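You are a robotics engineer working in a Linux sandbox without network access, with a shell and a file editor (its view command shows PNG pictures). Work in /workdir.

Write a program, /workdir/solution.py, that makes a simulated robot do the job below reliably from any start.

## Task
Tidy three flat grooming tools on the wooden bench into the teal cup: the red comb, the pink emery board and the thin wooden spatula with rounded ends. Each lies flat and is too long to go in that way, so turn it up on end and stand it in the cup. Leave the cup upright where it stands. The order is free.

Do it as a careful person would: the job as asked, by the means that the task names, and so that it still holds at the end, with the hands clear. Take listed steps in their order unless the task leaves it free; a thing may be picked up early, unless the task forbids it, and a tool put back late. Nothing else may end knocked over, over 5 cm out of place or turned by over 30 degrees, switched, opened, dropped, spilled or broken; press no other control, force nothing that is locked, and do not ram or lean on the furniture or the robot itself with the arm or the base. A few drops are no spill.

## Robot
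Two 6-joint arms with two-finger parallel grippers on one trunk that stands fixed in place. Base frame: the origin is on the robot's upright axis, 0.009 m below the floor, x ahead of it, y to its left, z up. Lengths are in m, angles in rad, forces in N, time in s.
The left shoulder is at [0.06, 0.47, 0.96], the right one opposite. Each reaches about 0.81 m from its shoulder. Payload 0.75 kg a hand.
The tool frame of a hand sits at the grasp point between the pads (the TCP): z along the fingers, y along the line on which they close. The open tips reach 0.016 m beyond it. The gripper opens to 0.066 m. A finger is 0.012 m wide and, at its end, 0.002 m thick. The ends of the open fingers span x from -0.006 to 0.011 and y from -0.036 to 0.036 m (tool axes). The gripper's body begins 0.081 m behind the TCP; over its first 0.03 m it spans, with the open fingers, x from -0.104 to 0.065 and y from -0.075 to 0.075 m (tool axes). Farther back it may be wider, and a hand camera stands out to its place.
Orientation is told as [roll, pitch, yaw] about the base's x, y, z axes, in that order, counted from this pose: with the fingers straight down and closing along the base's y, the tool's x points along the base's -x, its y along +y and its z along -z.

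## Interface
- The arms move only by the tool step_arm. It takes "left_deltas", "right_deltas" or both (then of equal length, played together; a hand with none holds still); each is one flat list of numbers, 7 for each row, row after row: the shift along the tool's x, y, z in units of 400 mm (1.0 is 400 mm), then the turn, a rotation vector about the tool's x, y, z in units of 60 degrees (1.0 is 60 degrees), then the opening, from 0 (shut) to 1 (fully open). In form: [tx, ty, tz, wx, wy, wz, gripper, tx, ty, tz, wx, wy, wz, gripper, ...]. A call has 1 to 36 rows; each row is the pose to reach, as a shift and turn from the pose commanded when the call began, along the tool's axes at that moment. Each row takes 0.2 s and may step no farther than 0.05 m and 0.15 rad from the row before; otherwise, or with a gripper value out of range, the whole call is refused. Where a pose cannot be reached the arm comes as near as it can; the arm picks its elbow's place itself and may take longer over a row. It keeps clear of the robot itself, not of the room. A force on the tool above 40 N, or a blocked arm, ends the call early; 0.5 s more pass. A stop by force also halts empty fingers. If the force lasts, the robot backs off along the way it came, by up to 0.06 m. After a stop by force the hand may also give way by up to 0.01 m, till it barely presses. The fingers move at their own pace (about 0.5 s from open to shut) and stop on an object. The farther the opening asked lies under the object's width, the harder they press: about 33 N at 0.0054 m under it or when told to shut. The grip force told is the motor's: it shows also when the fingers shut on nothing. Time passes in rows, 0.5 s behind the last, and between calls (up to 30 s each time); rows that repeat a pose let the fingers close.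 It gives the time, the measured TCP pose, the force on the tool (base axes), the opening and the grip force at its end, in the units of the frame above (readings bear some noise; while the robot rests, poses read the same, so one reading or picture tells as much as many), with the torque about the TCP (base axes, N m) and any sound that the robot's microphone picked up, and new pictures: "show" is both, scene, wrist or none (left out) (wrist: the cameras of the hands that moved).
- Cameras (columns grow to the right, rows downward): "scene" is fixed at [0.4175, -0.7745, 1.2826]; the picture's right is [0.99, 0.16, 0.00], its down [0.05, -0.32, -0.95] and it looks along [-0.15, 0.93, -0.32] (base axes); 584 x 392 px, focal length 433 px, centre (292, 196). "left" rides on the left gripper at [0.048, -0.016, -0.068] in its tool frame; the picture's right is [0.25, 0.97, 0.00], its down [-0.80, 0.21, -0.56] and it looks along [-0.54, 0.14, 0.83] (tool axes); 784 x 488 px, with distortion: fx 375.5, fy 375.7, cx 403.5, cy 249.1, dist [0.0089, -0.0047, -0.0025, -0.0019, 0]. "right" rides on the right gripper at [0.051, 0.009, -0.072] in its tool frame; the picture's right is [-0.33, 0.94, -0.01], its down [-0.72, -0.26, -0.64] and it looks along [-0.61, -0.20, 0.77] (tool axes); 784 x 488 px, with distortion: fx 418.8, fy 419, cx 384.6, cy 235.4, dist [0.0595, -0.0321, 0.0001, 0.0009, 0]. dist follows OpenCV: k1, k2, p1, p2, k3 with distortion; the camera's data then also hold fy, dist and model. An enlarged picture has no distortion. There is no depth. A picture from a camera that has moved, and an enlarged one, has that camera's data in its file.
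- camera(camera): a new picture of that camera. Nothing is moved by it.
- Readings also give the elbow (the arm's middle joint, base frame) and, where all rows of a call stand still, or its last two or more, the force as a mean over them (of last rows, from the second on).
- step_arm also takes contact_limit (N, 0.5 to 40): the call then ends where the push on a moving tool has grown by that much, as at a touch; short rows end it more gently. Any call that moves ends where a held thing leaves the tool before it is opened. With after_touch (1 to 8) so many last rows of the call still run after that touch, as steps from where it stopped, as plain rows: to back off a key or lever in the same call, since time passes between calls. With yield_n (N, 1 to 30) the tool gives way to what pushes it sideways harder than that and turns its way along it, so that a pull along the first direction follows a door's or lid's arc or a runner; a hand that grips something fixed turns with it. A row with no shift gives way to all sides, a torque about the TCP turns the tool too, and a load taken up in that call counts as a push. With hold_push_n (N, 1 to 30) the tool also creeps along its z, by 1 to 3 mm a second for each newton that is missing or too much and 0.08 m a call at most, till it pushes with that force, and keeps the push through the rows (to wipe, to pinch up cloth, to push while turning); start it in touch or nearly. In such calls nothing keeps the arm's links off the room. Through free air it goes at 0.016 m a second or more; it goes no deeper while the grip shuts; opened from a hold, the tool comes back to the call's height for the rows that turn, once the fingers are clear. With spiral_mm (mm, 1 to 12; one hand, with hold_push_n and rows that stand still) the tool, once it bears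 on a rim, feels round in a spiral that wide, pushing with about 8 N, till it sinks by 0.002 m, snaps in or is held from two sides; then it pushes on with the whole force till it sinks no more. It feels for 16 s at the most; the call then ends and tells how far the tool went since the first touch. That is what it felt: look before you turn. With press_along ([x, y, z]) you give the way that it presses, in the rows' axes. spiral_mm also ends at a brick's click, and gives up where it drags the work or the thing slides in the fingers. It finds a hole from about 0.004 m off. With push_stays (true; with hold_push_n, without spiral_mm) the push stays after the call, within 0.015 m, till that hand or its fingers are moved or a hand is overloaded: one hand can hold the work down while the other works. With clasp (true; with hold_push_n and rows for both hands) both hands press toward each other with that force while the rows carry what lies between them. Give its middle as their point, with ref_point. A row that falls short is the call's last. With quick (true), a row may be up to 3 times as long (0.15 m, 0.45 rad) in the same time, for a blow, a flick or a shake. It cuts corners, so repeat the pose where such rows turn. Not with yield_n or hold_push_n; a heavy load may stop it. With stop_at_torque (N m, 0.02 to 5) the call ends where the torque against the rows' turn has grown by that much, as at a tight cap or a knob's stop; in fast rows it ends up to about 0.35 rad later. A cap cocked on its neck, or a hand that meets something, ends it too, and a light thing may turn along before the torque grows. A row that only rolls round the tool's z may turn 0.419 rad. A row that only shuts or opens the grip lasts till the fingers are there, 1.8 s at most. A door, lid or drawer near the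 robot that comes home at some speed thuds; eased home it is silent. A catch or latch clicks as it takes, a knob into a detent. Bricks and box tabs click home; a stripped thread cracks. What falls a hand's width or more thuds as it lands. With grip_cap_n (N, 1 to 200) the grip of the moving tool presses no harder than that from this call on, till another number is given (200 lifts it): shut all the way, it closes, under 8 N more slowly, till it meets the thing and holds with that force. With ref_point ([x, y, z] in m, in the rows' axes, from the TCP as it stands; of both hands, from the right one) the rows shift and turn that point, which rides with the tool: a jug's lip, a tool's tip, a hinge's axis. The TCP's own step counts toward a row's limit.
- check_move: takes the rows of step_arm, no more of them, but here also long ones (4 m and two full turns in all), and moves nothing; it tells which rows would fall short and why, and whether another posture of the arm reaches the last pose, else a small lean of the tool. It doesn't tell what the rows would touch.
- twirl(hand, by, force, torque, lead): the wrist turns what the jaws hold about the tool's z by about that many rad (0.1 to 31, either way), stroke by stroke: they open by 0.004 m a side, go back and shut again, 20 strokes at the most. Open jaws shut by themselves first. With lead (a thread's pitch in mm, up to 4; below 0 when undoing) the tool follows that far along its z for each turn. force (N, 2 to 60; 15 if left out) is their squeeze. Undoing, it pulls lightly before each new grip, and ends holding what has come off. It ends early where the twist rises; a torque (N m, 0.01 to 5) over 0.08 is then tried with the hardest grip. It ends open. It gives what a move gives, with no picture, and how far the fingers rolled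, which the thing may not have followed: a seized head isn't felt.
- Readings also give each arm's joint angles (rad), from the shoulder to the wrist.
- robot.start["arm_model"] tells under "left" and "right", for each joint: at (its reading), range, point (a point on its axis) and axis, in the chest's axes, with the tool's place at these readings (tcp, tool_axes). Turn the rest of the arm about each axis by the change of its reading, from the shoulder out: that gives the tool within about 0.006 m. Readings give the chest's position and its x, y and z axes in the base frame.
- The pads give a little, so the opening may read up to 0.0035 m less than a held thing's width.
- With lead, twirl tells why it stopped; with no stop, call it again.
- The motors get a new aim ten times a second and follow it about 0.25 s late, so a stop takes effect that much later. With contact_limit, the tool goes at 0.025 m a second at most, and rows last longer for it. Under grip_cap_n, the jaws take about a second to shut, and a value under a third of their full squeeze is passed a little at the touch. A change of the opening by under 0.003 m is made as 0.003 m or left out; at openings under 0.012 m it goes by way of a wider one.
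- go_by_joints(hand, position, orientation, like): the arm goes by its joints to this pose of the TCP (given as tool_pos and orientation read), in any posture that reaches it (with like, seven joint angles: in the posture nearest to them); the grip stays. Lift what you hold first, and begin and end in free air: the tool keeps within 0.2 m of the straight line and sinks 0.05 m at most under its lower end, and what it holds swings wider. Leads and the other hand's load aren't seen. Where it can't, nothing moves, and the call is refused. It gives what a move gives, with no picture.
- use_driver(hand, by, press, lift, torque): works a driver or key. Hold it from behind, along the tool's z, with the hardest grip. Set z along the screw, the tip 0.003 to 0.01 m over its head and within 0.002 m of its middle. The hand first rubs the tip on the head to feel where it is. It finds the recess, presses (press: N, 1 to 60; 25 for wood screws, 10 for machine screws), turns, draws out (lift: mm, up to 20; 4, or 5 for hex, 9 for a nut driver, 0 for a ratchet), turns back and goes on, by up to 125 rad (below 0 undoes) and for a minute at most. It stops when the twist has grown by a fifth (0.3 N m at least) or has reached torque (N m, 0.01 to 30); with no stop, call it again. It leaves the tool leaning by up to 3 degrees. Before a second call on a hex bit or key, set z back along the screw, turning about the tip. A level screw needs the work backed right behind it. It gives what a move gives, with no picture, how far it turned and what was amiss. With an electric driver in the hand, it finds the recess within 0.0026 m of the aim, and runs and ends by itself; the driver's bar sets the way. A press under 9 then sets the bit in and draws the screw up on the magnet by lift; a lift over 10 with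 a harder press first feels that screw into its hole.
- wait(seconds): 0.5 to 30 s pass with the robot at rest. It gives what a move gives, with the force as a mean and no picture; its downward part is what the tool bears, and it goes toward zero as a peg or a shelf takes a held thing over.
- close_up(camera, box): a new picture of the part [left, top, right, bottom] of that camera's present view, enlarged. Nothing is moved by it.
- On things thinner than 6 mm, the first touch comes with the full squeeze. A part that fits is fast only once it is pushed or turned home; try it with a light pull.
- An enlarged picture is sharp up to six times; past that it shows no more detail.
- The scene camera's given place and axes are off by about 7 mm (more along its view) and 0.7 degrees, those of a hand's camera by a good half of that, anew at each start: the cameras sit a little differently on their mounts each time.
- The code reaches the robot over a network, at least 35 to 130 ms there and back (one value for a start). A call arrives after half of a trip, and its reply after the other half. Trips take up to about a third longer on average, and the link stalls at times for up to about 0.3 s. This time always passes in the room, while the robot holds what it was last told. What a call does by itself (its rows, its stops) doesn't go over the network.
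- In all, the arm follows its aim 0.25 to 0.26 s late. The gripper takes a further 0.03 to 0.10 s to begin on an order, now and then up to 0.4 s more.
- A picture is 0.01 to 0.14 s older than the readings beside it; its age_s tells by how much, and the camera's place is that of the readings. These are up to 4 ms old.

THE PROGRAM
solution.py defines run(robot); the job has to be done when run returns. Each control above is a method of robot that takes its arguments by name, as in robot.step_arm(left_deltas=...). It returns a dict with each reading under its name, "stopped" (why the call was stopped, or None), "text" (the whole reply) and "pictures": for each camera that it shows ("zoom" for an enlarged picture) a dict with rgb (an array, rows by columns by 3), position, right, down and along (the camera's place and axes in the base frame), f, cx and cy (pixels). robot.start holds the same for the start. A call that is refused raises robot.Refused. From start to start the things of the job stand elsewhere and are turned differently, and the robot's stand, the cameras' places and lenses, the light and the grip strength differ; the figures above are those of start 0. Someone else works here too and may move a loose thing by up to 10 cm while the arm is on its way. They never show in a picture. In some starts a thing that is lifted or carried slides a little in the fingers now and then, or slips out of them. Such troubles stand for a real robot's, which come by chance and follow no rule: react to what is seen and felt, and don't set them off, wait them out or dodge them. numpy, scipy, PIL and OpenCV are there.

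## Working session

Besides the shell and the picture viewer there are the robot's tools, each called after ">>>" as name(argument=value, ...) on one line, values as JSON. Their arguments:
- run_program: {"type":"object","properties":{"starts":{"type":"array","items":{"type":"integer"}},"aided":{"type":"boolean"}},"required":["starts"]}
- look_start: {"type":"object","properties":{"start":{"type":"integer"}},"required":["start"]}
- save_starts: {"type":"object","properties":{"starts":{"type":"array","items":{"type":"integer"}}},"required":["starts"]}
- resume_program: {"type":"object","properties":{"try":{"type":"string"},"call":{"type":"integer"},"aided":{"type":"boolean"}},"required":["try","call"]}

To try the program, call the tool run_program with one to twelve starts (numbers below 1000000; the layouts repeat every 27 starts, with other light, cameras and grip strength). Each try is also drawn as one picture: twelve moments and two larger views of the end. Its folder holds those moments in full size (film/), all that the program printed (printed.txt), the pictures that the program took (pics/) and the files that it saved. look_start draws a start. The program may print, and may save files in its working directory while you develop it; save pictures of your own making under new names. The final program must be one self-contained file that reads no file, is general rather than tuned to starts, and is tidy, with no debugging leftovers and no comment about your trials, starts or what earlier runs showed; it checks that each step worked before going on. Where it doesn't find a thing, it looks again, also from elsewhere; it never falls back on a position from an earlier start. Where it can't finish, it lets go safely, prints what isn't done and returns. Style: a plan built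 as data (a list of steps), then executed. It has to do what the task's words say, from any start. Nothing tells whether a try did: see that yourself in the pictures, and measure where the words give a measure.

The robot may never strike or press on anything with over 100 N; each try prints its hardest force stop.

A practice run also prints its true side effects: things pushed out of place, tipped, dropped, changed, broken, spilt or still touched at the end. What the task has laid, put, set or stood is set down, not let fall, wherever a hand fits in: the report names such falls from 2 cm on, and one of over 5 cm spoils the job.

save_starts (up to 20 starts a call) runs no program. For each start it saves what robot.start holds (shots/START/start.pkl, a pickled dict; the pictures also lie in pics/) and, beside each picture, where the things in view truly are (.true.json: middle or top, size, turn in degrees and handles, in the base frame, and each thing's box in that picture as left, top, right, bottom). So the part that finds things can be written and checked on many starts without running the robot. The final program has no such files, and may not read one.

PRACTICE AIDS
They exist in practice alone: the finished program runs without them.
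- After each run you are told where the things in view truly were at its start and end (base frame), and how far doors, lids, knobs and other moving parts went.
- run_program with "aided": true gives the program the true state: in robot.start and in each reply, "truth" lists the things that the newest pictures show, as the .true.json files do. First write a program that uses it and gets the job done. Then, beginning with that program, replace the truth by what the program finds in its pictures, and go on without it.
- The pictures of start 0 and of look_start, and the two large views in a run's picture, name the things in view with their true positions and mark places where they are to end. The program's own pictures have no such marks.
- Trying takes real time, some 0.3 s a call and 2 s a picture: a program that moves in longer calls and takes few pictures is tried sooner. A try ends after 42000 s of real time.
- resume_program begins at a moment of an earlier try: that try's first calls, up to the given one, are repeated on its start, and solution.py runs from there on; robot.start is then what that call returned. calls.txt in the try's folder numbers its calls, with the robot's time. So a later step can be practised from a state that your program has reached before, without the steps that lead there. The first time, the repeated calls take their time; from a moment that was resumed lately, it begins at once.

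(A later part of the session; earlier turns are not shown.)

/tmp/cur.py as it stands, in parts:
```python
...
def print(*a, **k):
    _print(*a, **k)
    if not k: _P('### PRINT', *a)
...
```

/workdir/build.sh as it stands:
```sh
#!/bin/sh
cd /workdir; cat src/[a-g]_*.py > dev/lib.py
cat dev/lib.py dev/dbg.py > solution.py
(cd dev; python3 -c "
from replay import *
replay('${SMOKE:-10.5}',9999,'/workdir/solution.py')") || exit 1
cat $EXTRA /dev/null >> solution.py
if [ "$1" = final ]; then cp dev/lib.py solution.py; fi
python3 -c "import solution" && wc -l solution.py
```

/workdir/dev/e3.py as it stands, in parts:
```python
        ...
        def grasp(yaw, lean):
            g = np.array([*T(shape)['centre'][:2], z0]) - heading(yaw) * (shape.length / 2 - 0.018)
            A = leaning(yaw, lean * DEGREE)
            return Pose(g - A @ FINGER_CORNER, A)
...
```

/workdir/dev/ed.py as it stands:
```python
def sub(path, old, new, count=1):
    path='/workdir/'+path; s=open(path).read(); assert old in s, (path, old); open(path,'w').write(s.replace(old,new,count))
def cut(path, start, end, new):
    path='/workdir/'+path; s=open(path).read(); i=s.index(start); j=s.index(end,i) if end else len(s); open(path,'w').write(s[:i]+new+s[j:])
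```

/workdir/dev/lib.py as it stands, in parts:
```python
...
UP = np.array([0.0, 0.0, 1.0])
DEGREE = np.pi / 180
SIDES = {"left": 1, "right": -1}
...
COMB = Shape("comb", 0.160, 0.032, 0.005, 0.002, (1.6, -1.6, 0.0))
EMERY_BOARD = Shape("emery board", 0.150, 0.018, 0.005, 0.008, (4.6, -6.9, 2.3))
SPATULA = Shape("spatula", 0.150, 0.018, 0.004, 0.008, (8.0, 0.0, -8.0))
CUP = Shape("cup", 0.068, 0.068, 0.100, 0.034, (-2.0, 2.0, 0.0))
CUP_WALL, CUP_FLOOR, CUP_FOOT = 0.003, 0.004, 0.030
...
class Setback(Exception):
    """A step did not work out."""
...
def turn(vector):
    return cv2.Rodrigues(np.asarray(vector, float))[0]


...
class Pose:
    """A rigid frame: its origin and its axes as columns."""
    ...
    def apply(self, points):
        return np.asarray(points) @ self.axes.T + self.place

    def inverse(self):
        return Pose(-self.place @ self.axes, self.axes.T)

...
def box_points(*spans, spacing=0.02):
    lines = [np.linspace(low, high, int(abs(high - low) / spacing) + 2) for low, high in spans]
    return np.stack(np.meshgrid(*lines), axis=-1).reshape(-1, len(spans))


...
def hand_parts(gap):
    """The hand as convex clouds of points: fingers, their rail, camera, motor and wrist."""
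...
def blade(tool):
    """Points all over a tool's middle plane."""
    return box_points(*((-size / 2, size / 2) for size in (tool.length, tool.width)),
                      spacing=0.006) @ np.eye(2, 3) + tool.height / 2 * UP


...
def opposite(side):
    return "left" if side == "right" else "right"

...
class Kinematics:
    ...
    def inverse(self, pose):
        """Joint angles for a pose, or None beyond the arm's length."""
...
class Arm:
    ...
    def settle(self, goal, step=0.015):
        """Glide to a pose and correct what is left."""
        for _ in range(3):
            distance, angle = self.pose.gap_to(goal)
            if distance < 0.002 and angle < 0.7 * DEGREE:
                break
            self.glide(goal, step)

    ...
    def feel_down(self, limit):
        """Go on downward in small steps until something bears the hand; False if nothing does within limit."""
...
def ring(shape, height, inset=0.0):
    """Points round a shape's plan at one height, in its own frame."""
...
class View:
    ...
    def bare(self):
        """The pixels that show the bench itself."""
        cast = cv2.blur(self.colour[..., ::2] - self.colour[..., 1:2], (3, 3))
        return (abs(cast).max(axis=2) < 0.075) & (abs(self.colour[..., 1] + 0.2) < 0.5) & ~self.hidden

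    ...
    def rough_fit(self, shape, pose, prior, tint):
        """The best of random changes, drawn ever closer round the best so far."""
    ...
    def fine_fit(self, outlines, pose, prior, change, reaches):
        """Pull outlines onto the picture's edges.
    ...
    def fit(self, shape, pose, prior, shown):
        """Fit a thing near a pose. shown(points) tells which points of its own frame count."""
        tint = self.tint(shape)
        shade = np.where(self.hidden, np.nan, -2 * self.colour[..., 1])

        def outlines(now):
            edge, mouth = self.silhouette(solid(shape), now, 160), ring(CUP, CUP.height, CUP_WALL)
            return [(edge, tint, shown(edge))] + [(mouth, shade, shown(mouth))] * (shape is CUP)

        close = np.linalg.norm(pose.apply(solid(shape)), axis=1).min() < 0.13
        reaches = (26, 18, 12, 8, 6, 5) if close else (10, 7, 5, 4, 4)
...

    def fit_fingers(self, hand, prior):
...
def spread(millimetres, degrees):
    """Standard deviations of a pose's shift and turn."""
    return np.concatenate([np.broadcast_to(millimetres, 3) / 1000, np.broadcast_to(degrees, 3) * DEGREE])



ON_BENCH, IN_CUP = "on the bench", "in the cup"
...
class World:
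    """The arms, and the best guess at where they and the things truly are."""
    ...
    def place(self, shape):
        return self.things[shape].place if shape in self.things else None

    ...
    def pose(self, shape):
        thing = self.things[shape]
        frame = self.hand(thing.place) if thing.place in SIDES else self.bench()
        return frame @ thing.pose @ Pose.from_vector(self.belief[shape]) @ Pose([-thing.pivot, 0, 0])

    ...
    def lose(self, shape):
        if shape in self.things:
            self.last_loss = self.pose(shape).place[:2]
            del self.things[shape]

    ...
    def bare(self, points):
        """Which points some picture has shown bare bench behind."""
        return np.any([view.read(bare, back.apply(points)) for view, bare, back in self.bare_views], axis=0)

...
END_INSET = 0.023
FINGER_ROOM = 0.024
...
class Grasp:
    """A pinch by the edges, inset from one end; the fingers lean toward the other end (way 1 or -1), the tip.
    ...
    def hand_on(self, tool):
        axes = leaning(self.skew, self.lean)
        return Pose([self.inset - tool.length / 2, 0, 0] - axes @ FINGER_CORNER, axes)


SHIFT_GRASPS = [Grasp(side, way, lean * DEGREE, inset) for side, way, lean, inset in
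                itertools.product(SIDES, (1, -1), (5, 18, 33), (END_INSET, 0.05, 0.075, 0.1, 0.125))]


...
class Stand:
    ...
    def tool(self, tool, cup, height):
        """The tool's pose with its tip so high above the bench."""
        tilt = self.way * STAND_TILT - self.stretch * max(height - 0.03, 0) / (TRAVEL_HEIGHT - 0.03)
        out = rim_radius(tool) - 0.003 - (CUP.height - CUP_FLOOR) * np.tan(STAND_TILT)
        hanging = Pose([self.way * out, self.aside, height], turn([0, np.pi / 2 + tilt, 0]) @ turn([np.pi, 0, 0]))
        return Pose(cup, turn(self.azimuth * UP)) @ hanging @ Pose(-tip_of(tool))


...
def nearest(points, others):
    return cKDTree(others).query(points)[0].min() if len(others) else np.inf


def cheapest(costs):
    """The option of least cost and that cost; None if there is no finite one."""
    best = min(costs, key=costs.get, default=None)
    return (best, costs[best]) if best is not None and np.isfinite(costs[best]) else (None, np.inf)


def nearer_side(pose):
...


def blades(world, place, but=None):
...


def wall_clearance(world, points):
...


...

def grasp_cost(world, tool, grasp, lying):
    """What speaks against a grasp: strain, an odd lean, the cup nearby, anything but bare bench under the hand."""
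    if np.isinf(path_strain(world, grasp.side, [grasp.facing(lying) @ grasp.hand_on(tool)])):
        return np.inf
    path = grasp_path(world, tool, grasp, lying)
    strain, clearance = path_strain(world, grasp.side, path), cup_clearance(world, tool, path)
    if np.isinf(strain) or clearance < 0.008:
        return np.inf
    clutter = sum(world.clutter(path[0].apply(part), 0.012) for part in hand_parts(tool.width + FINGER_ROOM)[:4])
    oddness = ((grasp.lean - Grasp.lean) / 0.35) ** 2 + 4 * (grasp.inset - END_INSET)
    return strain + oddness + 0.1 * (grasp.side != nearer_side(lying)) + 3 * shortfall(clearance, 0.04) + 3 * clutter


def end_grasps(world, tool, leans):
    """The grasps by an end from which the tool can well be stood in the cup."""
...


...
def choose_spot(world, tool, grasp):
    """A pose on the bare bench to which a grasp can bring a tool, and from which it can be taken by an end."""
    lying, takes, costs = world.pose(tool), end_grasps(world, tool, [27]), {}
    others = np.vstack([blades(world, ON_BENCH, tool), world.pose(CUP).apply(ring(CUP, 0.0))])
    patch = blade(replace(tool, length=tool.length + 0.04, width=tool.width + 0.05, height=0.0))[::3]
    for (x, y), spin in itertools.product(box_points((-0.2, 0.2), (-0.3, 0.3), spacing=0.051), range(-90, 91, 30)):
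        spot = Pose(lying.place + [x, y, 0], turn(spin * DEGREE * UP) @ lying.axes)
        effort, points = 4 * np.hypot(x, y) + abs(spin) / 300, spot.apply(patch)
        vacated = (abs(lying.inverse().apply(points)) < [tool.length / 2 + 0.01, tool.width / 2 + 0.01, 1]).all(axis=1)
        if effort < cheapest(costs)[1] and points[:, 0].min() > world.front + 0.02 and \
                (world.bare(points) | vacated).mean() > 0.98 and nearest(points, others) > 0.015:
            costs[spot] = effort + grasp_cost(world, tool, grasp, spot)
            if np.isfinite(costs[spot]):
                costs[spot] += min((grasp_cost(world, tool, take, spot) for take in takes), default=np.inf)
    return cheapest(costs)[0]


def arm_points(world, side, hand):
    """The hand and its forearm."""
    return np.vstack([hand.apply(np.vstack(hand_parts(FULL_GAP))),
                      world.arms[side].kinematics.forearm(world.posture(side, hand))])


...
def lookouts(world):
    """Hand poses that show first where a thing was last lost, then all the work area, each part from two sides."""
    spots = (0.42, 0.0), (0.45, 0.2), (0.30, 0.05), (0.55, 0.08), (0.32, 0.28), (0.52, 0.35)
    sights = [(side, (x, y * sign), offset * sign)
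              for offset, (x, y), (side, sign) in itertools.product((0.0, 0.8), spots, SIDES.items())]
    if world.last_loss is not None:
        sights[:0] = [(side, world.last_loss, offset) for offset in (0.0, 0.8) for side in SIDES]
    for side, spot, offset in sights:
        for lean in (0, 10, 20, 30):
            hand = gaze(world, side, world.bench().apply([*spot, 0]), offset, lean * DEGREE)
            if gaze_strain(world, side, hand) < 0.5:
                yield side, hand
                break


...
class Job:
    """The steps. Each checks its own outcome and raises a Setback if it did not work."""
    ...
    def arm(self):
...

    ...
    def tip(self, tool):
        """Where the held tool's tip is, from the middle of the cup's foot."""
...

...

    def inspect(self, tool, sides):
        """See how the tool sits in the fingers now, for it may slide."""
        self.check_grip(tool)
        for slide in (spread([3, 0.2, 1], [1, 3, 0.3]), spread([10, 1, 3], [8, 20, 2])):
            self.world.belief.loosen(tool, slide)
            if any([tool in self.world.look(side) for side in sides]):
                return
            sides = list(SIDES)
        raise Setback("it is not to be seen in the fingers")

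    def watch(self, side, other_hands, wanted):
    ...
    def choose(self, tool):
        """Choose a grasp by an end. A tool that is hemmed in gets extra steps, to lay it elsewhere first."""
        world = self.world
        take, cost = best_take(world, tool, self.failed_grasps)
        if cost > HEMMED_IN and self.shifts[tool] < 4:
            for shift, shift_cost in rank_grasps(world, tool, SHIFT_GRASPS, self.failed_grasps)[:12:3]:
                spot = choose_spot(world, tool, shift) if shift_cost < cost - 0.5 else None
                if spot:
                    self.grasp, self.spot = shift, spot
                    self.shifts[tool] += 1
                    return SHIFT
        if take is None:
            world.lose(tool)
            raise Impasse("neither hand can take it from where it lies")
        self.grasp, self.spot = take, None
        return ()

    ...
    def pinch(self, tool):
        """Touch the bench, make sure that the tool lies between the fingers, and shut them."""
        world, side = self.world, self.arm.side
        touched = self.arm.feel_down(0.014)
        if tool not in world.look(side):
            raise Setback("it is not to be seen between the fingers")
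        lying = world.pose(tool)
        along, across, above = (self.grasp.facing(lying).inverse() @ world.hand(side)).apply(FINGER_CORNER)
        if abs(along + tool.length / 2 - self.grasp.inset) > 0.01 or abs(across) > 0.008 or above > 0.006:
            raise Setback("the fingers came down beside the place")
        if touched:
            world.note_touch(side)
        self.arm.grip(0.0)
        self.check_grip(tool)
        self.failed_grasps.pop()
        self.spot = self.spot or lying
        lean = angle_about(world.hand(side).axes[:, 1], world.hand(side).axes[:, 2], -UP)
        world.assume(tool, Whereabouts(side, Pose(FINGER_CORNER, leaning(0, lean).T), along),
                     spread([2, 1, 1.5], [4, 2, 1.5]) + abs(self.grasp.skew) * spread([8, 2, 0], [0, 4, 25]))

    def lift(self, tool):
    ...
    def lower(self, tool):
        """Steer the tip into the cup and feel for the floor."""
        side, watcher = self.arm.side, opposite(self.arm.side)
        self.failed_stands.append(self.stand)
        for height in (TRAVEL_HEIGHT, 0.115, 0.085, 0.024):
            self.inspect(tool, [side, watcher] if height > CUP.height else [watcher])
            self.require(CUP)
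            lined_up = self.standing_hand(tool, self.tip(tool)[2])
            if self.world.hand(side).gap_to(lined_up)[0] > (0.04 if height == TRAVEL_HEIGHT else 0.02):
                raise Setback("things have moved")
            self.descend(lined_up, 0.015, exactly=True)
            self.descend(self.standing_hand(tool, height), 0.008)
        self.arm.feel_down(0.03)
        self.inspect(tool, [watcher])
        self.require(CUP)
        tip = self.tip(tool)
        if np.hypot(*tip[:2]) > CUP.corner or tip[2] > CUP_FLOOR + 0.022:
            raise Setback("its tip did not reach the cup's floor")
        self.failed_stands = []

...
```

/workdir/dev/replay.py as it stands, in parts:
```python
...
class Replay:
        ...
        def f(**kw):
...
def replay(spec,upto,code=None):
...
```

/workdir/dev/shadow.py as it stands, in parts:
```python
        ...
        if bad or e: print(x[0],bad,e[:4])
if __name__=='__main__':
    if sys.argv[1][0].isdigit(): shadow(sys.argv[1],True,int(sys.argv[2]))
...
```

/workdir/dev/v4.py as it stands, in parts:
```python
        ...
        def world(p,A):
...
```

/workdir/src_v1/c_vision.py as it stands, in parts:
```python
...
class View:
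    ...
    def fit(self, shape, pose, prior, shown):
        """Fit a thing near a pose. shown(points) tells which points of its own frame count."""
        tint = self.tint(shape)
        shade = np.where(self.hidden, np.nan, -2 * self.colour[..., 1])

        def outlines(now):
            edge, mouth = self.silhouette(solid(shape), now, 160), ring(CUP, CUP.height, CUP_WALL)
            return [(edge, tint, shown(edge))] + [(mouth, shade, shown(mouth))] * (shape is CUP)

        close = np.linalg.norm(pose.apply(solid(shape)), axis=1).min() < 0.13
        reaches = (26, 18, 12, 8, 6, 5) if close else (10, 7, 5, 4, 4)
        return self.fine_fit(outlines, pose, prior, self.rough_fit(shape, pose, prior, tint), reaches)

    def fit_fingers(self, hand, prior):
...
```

View /workdir/pics/a.png

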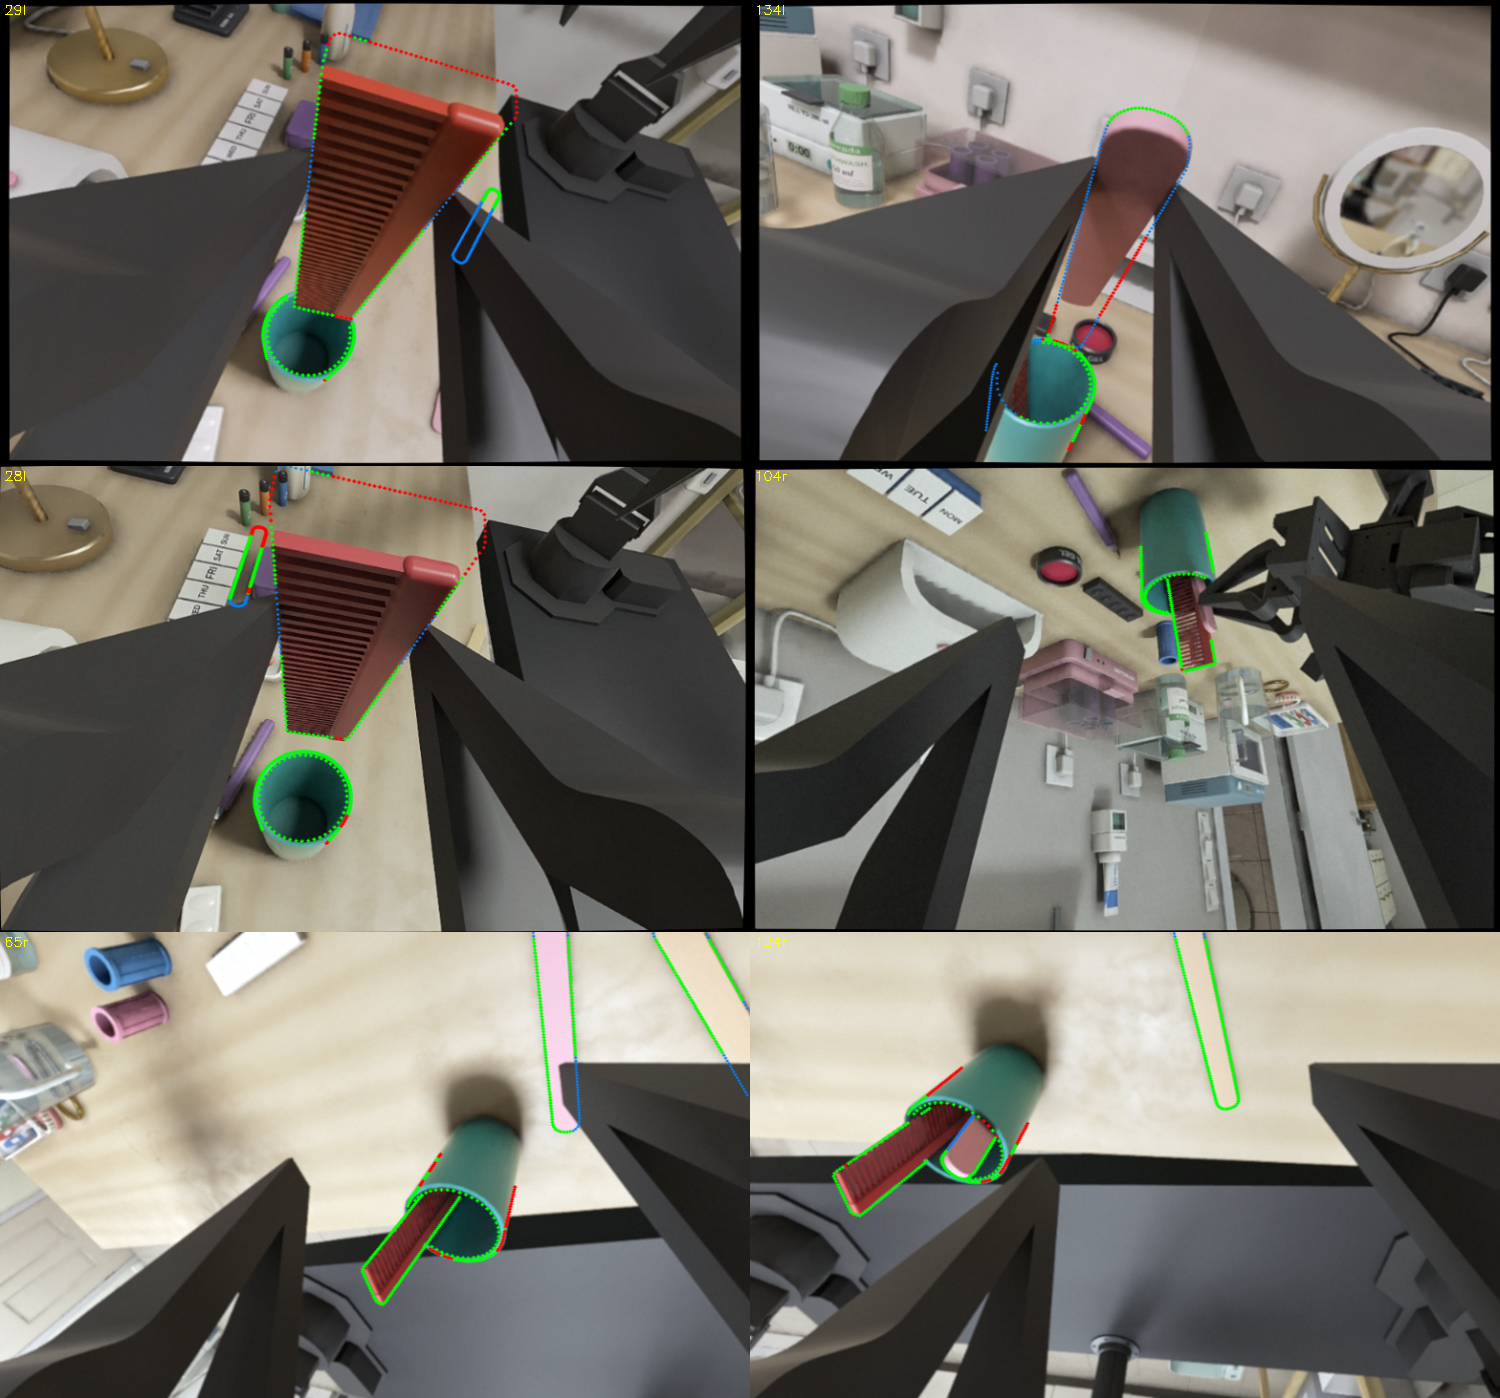

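```bash
cd /workdir/dev && python3 - <<'E'
from ed import *
sub('src/c_vision.py','''        return self.fine_fit(outlines, pose, prior, self.rough_fit(shape, pose, prior, tint), reaches)
''','''        fits = [self.fine_fit(outlines, pose, prior, first, reaches)
                for first in (self.rough_fit(shape, pose, prior, tint), np.zeros(7))]
        return max(fits, key=lambda fit: fit.support - 0.02 * fit.surprise)
''')
E
cat ../src/[a-g]_*.py > lib.py; cat > weak.py <<'E'
import pickle,numpy as np,sys
res=pickle.load(open('/tmp/sh_%s.pkl'%sys.argv[1],'rb'))
print([(x[0][1:],r[0],r[1],r[2][:2]) for x in res for r in x[1] if r[1] in('lower','carry','lift') and not r[4]])
for x in res:
    b=[(f[0],f[1][:2],'own' if f[2]==f[3] else f[3][0],int(f[4]),round(float(f[5]),2)) for f in x[2] if (f[2] in('left','right') and f[5]<.75) or (f[1]=='cup' and f[4]>80 and f[5]<.7)]
    if b: print(x[0],b)
E
python3 shadow.py v2; python3 weak.py v2
```

```text
lower n 339 xy [1.4 2.5 3.3 4.2] z [-2.2 -1.   1.6  4.   4.7] unseen 6
surprise n 2102 [ 0.7  1.4  2.4 10.8] 5 3
scales [ 1.5 -1.8 -0.6 -0.5] z bias [np.float64(1.8), np.float64(1.7), np.float64(1.3)] comb support [77.5 81.5 89.6 97.3]
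009_start4 [(79, 'co', 'l', 4.1)] []
010_start37 [(9, 'em', 'l', 4.3)] []
016_start54 [(157, 'em', 'r', 6.0)] []
016_start59 [(43, 'co', 'r', 5.3), (198, 'sp', 'r', 10.8)] []
[('10_start5', 58, 'lower', 'co'), ('12_start35', 104, 'lower', 'em'), ('12_start35', 106, 'lower', 'em'), ('16_start54', 136, 'lower', 'em'), ('16_start54', 137, 'lower', 'em'), ('16_start59', 43, 'carry', 'co')]
010_start11 [(182, 'sp', 'l', 49, 0.69)]
010_start5 [(25, 'cu', 'l', 122, 0.67)]
012_start30 [(15, 'cu', 'l', 82, 0.65), (65, 'cu', 'r', 117, 0.65), (124, 'cu', 'r', 94, 0.54)]
012_start38 [(111, 'em', 'own', 72, 0.74)]
```

```bash
cd /workdir/dev && python3 - <<'E'
from ed import *
sub('src/f_plan.py','''SHIFT_GRASPS = [Grasp(side, way, lean * DEGREE, inset) for side, way, lean, inset in
                itertools.product(SIDES, (1, -1), (5, 18, 33), (END_INSET, 0.05, 0.075, 0.1, 0.125))]
''','''SHIFT_GRASPS = [Grasp(side, way, lean * DEGREE, inset, skew * DEGREE) for side, way, lean, inset, skew in
                itertools.product(SIDES, (1, -1), (0, 9, 18, 26, 35), (0.014, 0.035, 0.06, 0.09, 0.115, 0.136),
                                  (0, -15, 15, -28, 28))]
''')
sub('src/f_plan.py','''def grasp_cost(world, tool, grasp, lying):
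''','''def occupied(world, tool, points):
    """The share of these points of the bench at which something other than the tool may lie."""
    own = abs(world.pose(tool).inverse().apply(points))[:, :2] < [tool.length / 2 + 0.01, tool.width / 2 + 0.01]
    return np.mean(~world.bare(points) & ~own.all(axis=1))


def grasp_cost(world, tool, grasp, lying):
''')
sub('src/f_plan.py','''    if np.isinf(strain) or clearance < 0.008:
        return np.inf
    clutter = sum(world.clutter(path[0].apply(part), 0.012) for part in hand_parts(tool.width + FINGER_ROOM)[:4])
    oddness = ((grasp.lean - Grasp.lean) / 0.35) ** 2 + 4 * (grasp.inset - END_INSET)
''','''    pinched = (path[0] @ replace(grasp, skew=0.0).hand_on(tool).inverse()).apply(blade(tool))
    if np.isinf(strain) or clearance < 0.008 or grasp.skew and wall_clearance(world, pinched) < 0:
        return np.inf
    clutter = sum(world.clutter(path[0].apply(part), 0.012) for part in hand_parts(tool.width + FINGER_ROOM)[:4])
    clutter += 2 * occupied(world, tool, pinched)
    oddness = ((grasp.lean - Grasp.lean) / 0.35) ** 2 + 4 * abs(grasp.inset - END_INSET) + 3 * abs(grasp.skew)
''')
cut('src/f_plan.py','''    lying, takes, costs = world.pose(tool), end_grasps(world, tool, [27]), {}''','''def arm_points''','''    lying, takes, costs = world.pose(tool), end_grasps(world, tool, [27]), {}
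    others = np.vstack([blades(world, ON_BENCH, tool), world.pose(CUP).apply(ring(CUP, 0.0))])
    patch = blade(replace(tool, length=tool.length + 0.04, width=tool.width + 0.05, height=0.0))[::3]
    for (x, y), spin in itertools.product(box_points((-0.2, 0.2), (-0.3, 0.3), spacing=0.051), range(-90, 91, 30)):
        spot = Pose(lying.place + [x, y, 0], turn(spin * DEGREE * UP) @ lying.axes)
        effort, points = 4 * np.hypot(x, y) + abs(spin) / 300, spot.apply(patch)
        if effort >= cheapest(costs)[1] or points[:, 0].min() < world.front + 0.02:
            continue
        if occupied(world, tool, points) < 0.02 and nearest(points, others) > 0.015:
            costs[spot] = effort + grasp_cost(world, tool, replace(grasp, skew=0.0), spot)
            if np.isfinite(costs[spot]):
                costs[spot] += min((grasp_cost(world, tool, take, spot) for take in takes), default=np.inf)
    return cheapest(costs)[0]


''')
sub('src/f_plan.py','''        sights[:0] = [(side, world.last_loss, offset) for offset in (0.0, 0.8) for side in SIDES]
''','''        near = nearer_side(world.last_loss)
        sights[:0] = itertools.product((near, opposite(near)), [world.last_loss.place[:2]], (0.0, 0.8))
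''')
sub('src/e_world.py','self.last_loss = self.pose(shape).place[:2]','self.last_loss = self.pose(shape)')
sub('src/g_job.py','self.failed_grasps)[:12:3]','self.failed_grasps)[:30:5]')
sub('src/g_job.py','''                     spread([2, 1, 1.5], [4, 2, 1.5]) + abs(self.grasp.skew) * spread([8, 2, 0], [0, 4, 25]))
''','''                     spread([2, 1, 1.5], [4, 2, 1.5]) + abs(self.grasp.skew) * spread([6, 0, 0], [0, 0, 6]))
        self.grasp = replace(self.grasp, skew=0.0)
''')
sub('src/g_job.py','def inspect(self, tool, sides):','def inspect(self, tool, sides, may_hide=False):')
sub('src/g_job.py','''        raise Setback("it is not to be seen in the fingers")
''','''        if not may_hide:
            raise Setback("it is not to be seen in the fingers")
''')
sub('src/g_job.py','''else [watcher])
''','''else [watcher], may_hide=height < CUP.height / 2)
''')
sub('src/g_job.py','''        self.arm.feel_down(0.03)
        self.inspect(tool, [watcher])
''','''        for _ in range(3):
            if not self.arm.feel_down(self.tip(tool)[2] + 0.006) or self.tip(tool)[2] < CUP_FLOOR + 0.007:
                break
        self.inspect(tool, [watcher], may_hide=True)
''')
sub('src/g_job.py','tip[2] > CUP_FLOOR + 0.022','tip[2] > CUP_FLOOR + 0.018')
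E
cat ../src/[a-g]_*.py > lib.py; cat > t11.py <<'E'
import shadow,time,sys
from replay import *
import lib
from lib import *
# transplant a replayed world into the present code
def transplant(spec,upto):
    m,j=replay(spec,upto); o=j.world; S={getattr(m,n):getattr(lib,n) for n in('COMB','EMERY_BOARD','SPATULA','CUP')}
    w=World.__new__(World); w.__dict__.update(o.__dict__); w.last_loss=None
    w.things={S[k]:v for k,v in o.things.items()}
    w.belief.blocks={(S.get(k,k) if not isinstance(k,tuple) else (S.get(k[0],k[0]),k[1])):v for k,v in o.belief.blocks.items()}
    n=Job.__new__(Job); n.world=w; n.failed_grasps=[]; n.shifts=Counter(); return n
if __name__=='__main__':
  for spec,c,t in (('14.33',88,EMERY_BOARD),('13.31',229,EMERY_BOARD),('13.34',187,COMB)):
    j=transplant(spec,c); t0=time.time()
    try:
        p=j.world.pose(t); r=j.choose(t); print(spec,r,j.grasp,grasp_cost(j.world,t,j.grasp,p),j.spot and j.spot.place*100,time.time()-t0)
    except (Setback,KeyError) as e: print(spec,repr(e),time.time()-t0)
E
python3 t11.py | grep -v "^Setback"; python3 t4.py
```

```text
14.33 ('approach', 'pinch', 'lift', 'lay_down', 'locate', 'choose') Grasp(side='right', way=1, lean=0.4537856055185257, inset=0.136, skew=0.2617993877991494) 1.9709105900851305 [47.9 -8.1 85.2] 3.0374579429626465
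13.31 Impasse('neither hand can take it from where it lies') 0.634981632232666
13.34 ('approach', 'pinch', 'lift', 'lay_down', 'locate', 'choose') Grasp(side='left', way=1, lean=0.6108652381980153, inset=0.06, skew=-0.4886921905584123) 4.882352993375213 [57.7 13.3 86.4] 1.5472338199615479
0 co l l27 g0.1 az-110/-1 s0 a0 t99 f99 st0.0 | em r l27 g0.0 az20/-1 s0 a0 t10 f31 st0.0 | sp r l27 g0.0 az110/-1 s0 a-6 t10 f24 st0.0 5s
1 co l l27 g0.0 az-110/-1 s0 a0 t99 f99 st0.0 | em r l12 g0.7 az0/-1 s0 a-6 t11 f25 st0.0 | sp r l19 g0.2 az119/-1 s0 a0 t11 f31 st0.1 5s
2 co l l19 g0.2 az-110/-1 s0 a0 t99 f99 st0.0 | em r l27 g0.0 az20/-1 s0 a0 t10 f31 st0.0 | sp r l27 g0.0 az110/-1 s0 a-6 t10 f24 st0.0 5s
3 co l l27 g0.0 az-110/-1 s0 a0 t99 f99 st0.0 | em r l12 g0.9 az119/-1 s0 a0 t10 f31 st0.0 | sp r l27 g0.0 az0/-1 s0 a-6 t11 f26 st0.0 5s
4 co l l27 g0.0 az-90/-1 s30 a6 t99 f99 st0.1 | em r l27 g0.0 az90/-1 s30 a-6 t22 f50 st0.1 | sp r l27 g0.0 az20/-1 s0 a6 t7 f20 st0.1 4s
5 co l l27 g0.0 az-20/1 s0 a0 t99 f99 st0.0 | em l l27 g0.1 az-90/-1 s0 a-6 t11 f26 st0.0 | sp r l27 g0.0 az29/-1 s0 a0 t11 f31 st0.0 5s
6 co l l27 g0.0 az-110/-1 s0 a0 t99 f99 st0.0 | em r l27 g0.0 az100/-1 s0 a-6 t13 f39 st0.0 | sp r l27 g0.0 az20/-1 s0 a0 t8 f21 st0.0 5s
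7 co l l27 g0.0 az-100/-1 s15 a0 t99 f99 st0.0 | em r l27 g0.0 az100/-1 s15 a-6 t16 f43 st0.0 | sp r l27 g0.0 az10/-1 s0 a-6 t10 f24 st0.0 5s
8 co l l27 g0.0 az-10/1 s15 a0 t99 f99 st0.0 | em l l27 g0.1 az-80/-1 s0 a-6 t11 f26 st0.0 | sp r l19 g0.2 az20/-1 s0 a-6 t12 f25 st0.0 5s
9 co l l27 g0.0 az-90/-1 s15 a0 t99 f99 st0.0 | em r l27 g0.0 az100/-1 s30 a-6 t19 f47 st0.5 | sp r l27 g0.0 az10/-1 s0 a-6 t9 f22 st0.0 4s
10 co l l27 g0.0 az-119/-1 s0 a0 t99 f99 st0.1 | em r l27 g1.9 az100/-1 s15 a-6 t10 f34 st0.0 | sp r l27 g0.0 az10/-1 s15 a0 t10 f26 st0.0 5s
11 co l l27 g0.0 az-90/-1 s0 a0 t99 f99 st0.0 | em r l27 g0.0 az119/-1 s0 a-6 t13 f39 st0.0 | sp r l19 g0.2 az20/-1 s0 a-6 t11 f26 st0.0 5s
12 co l l27 g0.0 az-20/1 s0 a0 t99 f99 st0.0 | SHIFT l i0.090 l26 [0. 0.] | em l l27 g0.0 az-90/-1 s0 a-6 t11 f26 st0.0 | sp r l19 g0.2 az29/-1 s0 a0 t11 f31 st0.0 7s
13 co l l19 g0.2 az-110/-1 s0 a0 t99 f99 st0.0 | em r l27 g0.0 az100/-1 s15 a-6 t13 f39 st0.0 | sp r l27 g0.0 az20/-1 s0 a0 t8 f21 st0.0 5s
14 co l l27 g0.0 az-100/-1 s0 a0 t99 f99 st0.0 | em r l27 g0.0 az100/-1 s0 a-6 t16 f43 st0.0 | sp r l27 g0.1 az10/-1 s0 a-6 t10 f24 st0.0 5s
15 co l l27 g0.0 az-100/-1 s0 a0 t99 f99 st0.0 | em r l27 g0.0 az110/-1 s0 a-6 t13 f39 st0.0 | sp r l27 g0.0 az10/-1 s0 a-6 t11 f26 st0.0 5s
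```

```bash
cd /workdir && SMOKE=12.15 ./build.sh
```

```text
diverged at 11 camera step_arm
1651 solution.py
```

```bash
cd /workdir && for r in 10.5 12.30 12.35 9.1; do SMOKE=$r ./build.sh; done; python3 -m pyflakes dev/lib.py 2>&1 | head
```

```text
diverged at 15 step_arm camera
1651 solution.py
diverged at 38 step_arm camera
1651 solution.py
diverged at 14 step_arm camera
1651 solution.py
diverged at 8 step_arm camera
1651 solution.py
python3.13: No module named pyflakes
```

>>> run_program(starts=[33,66,57,64,58], aided=true)

```text
start 33: the program ran to its end; ended at 300 s after 196 calls; force stops 0; side effects: none; picture: runs/017_start33/film.png
truly, at the start (base frame, m): wide comb middle [0.431, 0.248, 0.855], turned 33.0 degrees; rinse cup middle [0.413, 0.061, 0.903], turned -87.0 degrees; emery board middle [0.458, -0.078, 0.855], turned 93.0 degrees; wooden spatula middle [0.394, -0.207, 0.855], turned 9.0 degrees; gel brush middle [0.602, 0.004, 0.859], turned -100.0 degrees; vitamin tablet middle [0.619, -0.111, 0.86], turned -90.0 degrees; vitamin tablet middle [0.623, -0.144, 0.86], turned -86.0 degrees
truly, at the end (base frame, m): wide comb middle [0.436, 0.059, 0.936], turned 170.0 degrees; rinse cup middle [0.414, 0.062, 0.903], turned -88.0 degrees; emery board middle [0.39, 0.061, 0.931], turned -83.0 degrees; wooden spatula middle [0.411, 0.038, 0.931], turned 177.0 degrees
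truly, parts that move: roller heater switch turns from 0 (shut) to 20 (open) degrees: 0 at the start, 0 to 0 on the way, 0 at the end; toiletries cupboard door turns from 0 (shut) to 95 (open) degrees: 0 at the start, 0 to 0 on the way, 0 at the end; morning monday lid turns from 0 (shut) to 120 (open) degrees: -0 at the start, -0 to -0 on the way, -0 at the end; roller heater lid turns from 0 (shut) to 95 (open) degrees: -0 at the start, -0 to -0 on the way, -0 at the end; retainer case lid turns from 0 (shut) to 115 (open) degrees: -0 at the start, -0 to -0 on the way, -0 at the end; morning tuesday lid turns from 0 (shut) to 120 (open) degrees: -0 at the start, -0 to -0 on the way, -0 at the end; morning wednesday lid turns from 0 (shut) to 120 (open) degrees: -0 at the start, -0 to -0 on the way, -0 at the end; batteries drawer slides from 0 (shut) to 320 (open) mm: 0 at the start, 0 to 0 on the way, 0 at the end
All three tools stand in the cup.

start 66: the program ran to its end; ended at 345 s after 224 calls; force stops 0; side effects: none; picture: runs/017_start66/film.png
truly, at the start (base frame, m): wide comb middle [0.513, 0.215, 0.856], turned 75.0 degrees; rinse cup middle [0.325, 0.045, 0.904], turned 66.0 degrees; emery board middle [0.488, 0.034, 0.856], turned -104.0 degrees; wooden spatula middle [0.402, -0.134, 0.856], turned 140.0 degrees; nail swatch stick middle [0.562, 0.181, 0.861], turned -104.0 degrees; gel brush middle [0.581, 0.044, 0.86], turned -87.0 degrees; vitamin tablet middle [0.58, -0.075, 0.861], turned -92.0 degrees; vitamin tablet middle [0.582, -0.113, 0.861], turned -88.0 degrees; hair roller middle [0.585, 0.343, 0.883], turned -87.0 degrees; retainer case lid middle [0.594, -0.203, 0.883], turned to -0.0 degrees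 (shut 0.0, open 115.0); hair roller middle [0.618, 0.299, 0.883], turned -87.0 degrees; pill dish middle [0.589, -0.093, 0.859], turned -87.0 degrees; nail swatch stick middle [0.639, 0.19, 0.861], turned -87.0 degrees; retainer case middle [0.595, -0.203, 0.867], turned -87.0 degrees; vitamin tablet middle [0.605, -0.074, 0.861], turned -81.0 degrees; vitamin tablet middle [0.607, -0.112, 0.861], turned -81.0 degrees
truly, at the end (base frame, m): wide comb middle [0.345, 0.035, 0.937], turned 150.0 degrees; rinse cup middle [0.326, 0.046, 0.904], turned 66.0 degrees; emery board middle [0.327, 0.071, 0.932], turned -8.0 degrees; wooden spatula middle [0.305, 0.034, 0.932], turned -58.0 degrees
truly, parts that move: retainer case lid turns from 0 (shut) to 115 (open) degrees: -0 at the start, -0 to -0 on the way, -0 at the end; roller heater switch turns from 0 (shut) to 20 (open) degrees: 0 at the start, 0 to 0 on the way, 0 at the end; morning monday lid turns from 0 (shut) to 120 (open) degrees: -0 at the start, -0 to -0 on the way, -0 at the end; nail lamp start button slides from 0 (shut) to 3 (open) mm: -0 at the start, -0 to -0 on the way, -0 at the end; morning tuesday lid turns from 0 (shut) to 120 (open) degrees: -0 at the start, -0 to -0 on the way, -0 at the end; morning thursday lid turns from 0 (shut) to 120 (open) degrees: -0 at the start, -0 to -0 on the way, -0 at the end; morning friday lid turns from 0 (shut) to 120 (open) degrees: -0 at the start, -0 to -0 on the way, -0 at the end; morning wednesday lid turns from 0 (shut) to 120 (open) degrees: -0 at the start, -0 to -0 on the way, -0 at the end
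Setback in approach (spatula): the spatula is not to be seen
All three tools stand in the cup.

start 57: the program ran to its end; ended at 288 s after 191 calls; force stops 1, the hardest at 40 N; side effects: none; picture: runs/017_start57/film.png
truly, at the start (base frame, m): wide comb middle [0.45, 0.172, 0.872], turned -110.0 degrees; rinse cup middle [0.33, 0.015, 0.92], turned -151.0 degrees; emery board middle [0.402, -0.071, 0.872], turned 77.0 degrees; wooden spatula middle [0.368, -0.156, 0.871], turned 104.0 degrees; vitamin tablet middle [0.528, -0.143, 0.877], turned -99.0 degrees; vitamin tablet middle [0.526, -0.181, 0.877], turned -95.0 degrees; nail swatch stick middle [0.558, 0.117, 0.876], turned -94.0 degrees; pill dish middle [0.534, -0.162, 0.876], turned -94.0 degrees; retainer case lid middle [0.526, -0.271, 0.897], turned to -0.0 degrees (shut 0.0, open 115.0); gel brush middle [0.544, -0.024, 0.875], turned -94.0 degrees; vitamin tablet middle [0.553, -0.144, 0.877], turned -88.0 degrees; vitamin tablet middle [0.551, -0.183, 0.877], turned -88.0 degrees; retainer case middle [0.527, -0.271, 0.882], turned -94.0 degrees; hair roller middle [0.583, 0.271, 0.899], turned -94.0 degrees; hair roller middle [0.61, 0.224, 0.899], turned -94.0 degrees; nail swatch stick middle [0.618, 0.113, 0.876], turned -94.0 degrees
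truly, at the end (base frame, m): wide comb middle [0.336, 0.037, 0.953], turned -102.0 degrees; rinse cup middle [0.331, 0.016, 0.92], turned -151.0 degrees; emery board middle [0.342, -0.006, 0.948], turned -155.0 degrees; wooden spatula middle [0.307, 0.009, 0.948], turned 105.0 degrees; hand wash pump middle [0.521, -0.491, 1.018], slid to -0.0 (shut 0.0, open 0.013); retainer case lid middle [0.526, -0.271, 0.897], turned to -0.0 degrees (shut 0.0, open 115.0); retainer case middle [0.527, -0.271, 0.882], turned -94.0 degrees; vitamin tablet middle [0.526, -0.181, 0.877], turned -95.0 degrees; hair roller middle [0.583, 0.271, 0.899], turned -94.0 degrees; vitamin tablet middle [0.528, -0.143, 0.877], turned -99.0 degrees; pill dish middle [0.534, -0.162, 0.876], turned -94.0 degrees; vitamin tablet middle [0.551, -0.183, 0.877], turned -88.0 degrees; hand wash bottle middle [0.532, -0.492, 0.933], turned -94.0 degrees; vitamin tablet middle [0.553, -0.144, 0.877], turned -88.0 degrees
truly, parts that move: retainer case lid turns from 0 (shut) to 115 (open) degrees: -0 at the start, -0 to -0 on the way, -0 at the end; morning tuesday lid turns from 0 (shut) to 120 (open) degrees: -0 at the start, -0 to -0 on the way, -0 at the end; morning monday lid turns from 0 (shut) to 120 (open) degrees: -0 at the start, -0 to -0 on the way, -0 at the end; morning wednesday lid turns from 0 (shut) to 120 (open) degrees: -0 at the start, -0 to -0 on the way, -0 at the end; hand wash pump slides from 0 (shut) to 13 (open) mm: -0 at the start, -0 to -0 on the way, -0 at the end; roller heater switch turns from 0 (shut) to 20 (open) degrees: 0 at the start, 0 to 0 on the way, 0 at the end; roller heater lid turns from 0 (shut) to 95 (open) degrees: -0 at the start, -0 to -0 on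 the way, -0 at the end; morning thursday lid turns from 0 (shut) to 120 (open) degrees: -0 at the start, -0 to -0 on the way, -0 at the end
Setback in pinch (emery board): the fingers came down beside the place
Setback in lift (emery board): the right arm stopped: stopped in row 3 (right hand): the force on the tool passed its limit at 40 N (the readings are from after the stop); the commanded pose is now the measured one
All three tools stand in the cup.

start 64: the program ran to its end; ended at 351 s after 235 calls; force stops 0; side effects: none; picture: runs/017_start64/film.png
truly, at the start (base frame, m): wide comb middle [0.343, 0.289, 0.862], turned -154.0 degrees; rinse cup middle [0.418, 0.1, 0.909], turned -62.0 degrees; emery board middle [0.466, -0.046, 0.862], turned -112.0 degrees; wooden spatula middle [0.433, -0.145, 0.861], turned 64.0 degrees; nail swatch stick middle [0.564, 0.174, 0.866], turned -77.0 degrees; hair roller middle [0.602, 0.307, 0.888], turned -86.0 degrees; gel brush middle [0.575, 0.037, 0.865], turned -46.0 degrees; vitamin tablet middle [0.605, -0.11, 0.867], turned -91.0 degrees; hair roller middle [0.636, 0.265, 0.888], turned -86.0 degrees; vitamin tablet middle [0.609, -0.148, 0.867], turned -87.0 degrees; pill dish middle [0.615, -0.128, 0.865], turned -86.0 degrees
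truly, at the end (base frame, m): wide comb middle [0.427, 0.12, 0.943], turned -114.0 degrees; rinse cup middle [0.417, 0.101, 0.909], turned -62.0 degrees; emery board middle [0.422, 0.076, 0.937], turned -170.0 degrees; wooden spatula middle [0.394, 0.092, 0.937], turned -66.0 degrees
truly, parts that move: roller heater switch turns from 0 (shut) to 20 (open) degrees: 0 at the start, 0 to 0 on the way, 0 at the end; roller heater lid turns from 0 (shut) to 95 (open) degrees: -0 at the start, -0 to -0 on the way, -0 at the end; morning monday lid turns from 0 (shut) to 120 (open) degrees: -0 at the start, -0 to -0 on the way, -0 at the end; morning tuesday lid turns from 0 (shut) to 120 (open) degrees: -0 at the start, -0 to -0 on the way, -0 at the end; morning wednesday lid turns from 0 (shut) to 120 (open) degrees: -0 at the start, -0 to -0 on the way, -0 at the end; retainer case lid turns from 0 (shut) to 115 (open) degrees: -0 at the start, -0 to -0 on the way, -0 at the end; morning thursday lid turns from 0 (shut) to 120 (open) degrees: -0 at the start, -0 to -0 on the way, -0 at the end; hand wash pump slides from 0 (shut) to 13 (open) mm: -0 at the start, -0 to -0 on the way, -0 at the end
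Setback in approach (emery board): the emery board is not to be seen
Setback in pinch (emery board): it is not to be seen between the fingers
All three tools stand in the cup.

start 58: the program ran to its end; ended at 341 s after 217 calls; force stops 0; side effects: none; picture: runs/017_start58/film.png
truly, at the start (base frame, m): wide comb middle [0.449, 0.214, 0.866], turned -5.0 degrees; rinse cup middle [0.572, -0.002, 0.914], turned 178.0 degrees; emery board middle [0.453, -0.024, 0.866], turned -9.0 degrees; wooden spatula middle [0.488, -0.235, 0.866], turned 54.0 degrees
truly, at the end (base frame, m): wide comb middle [0.582, 0.016, 0.948], turned 88.0 degrees; rinse cup middle [0.574, -0.001, 0.914], turned 177.0 degrees; emery board middle [0.551, -0.006, 0.942], turned -85.0 degrees; wooden spatula middle [0.578, -0.025, 0.942], turned 5.0 degrees
truly, parts that move: roller heater switch turns from 0 (shut) to 20 (open) degrees: 0 at the start, 0 to 0 on the way, 0 at the end; roller heater lid turns from 0 (shut) to 95 (open) degrees: -0 at the start, -0 to -0 on the way, -0 at the end; morning monday lid turns from 0 (shut) to 120 (open) degrees: -0 at the start, -0 to -0 on the way, -0 at the end; nail lamp start button slides from 0 (shut) to 3 (open) mm: -0 at the start, -0 to -0 on the way, -0 at the end; morning tuesday lid turns from 0 (shut) to 120 (open) degrees: -0 at the start, -0 to -0 on the way, -0 at the end; retainer case lid turns from 0 (shut) to 115 (open) degrees: -0 at the start, -0 to -0 on the way, -0 at the end; morning wednesday lid turns from 0 (shut) to 120 (open) degrees: -0 at the start, -0 to -0 on the way, -0 at the end; hand wash pump slides from 0 (shut) to 13 (open) mm: -0 at the start, -0 to -0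 on the way, -0 at the end
Setback in carry (comb): things do not keep still
All three tools stand in the cup.
```

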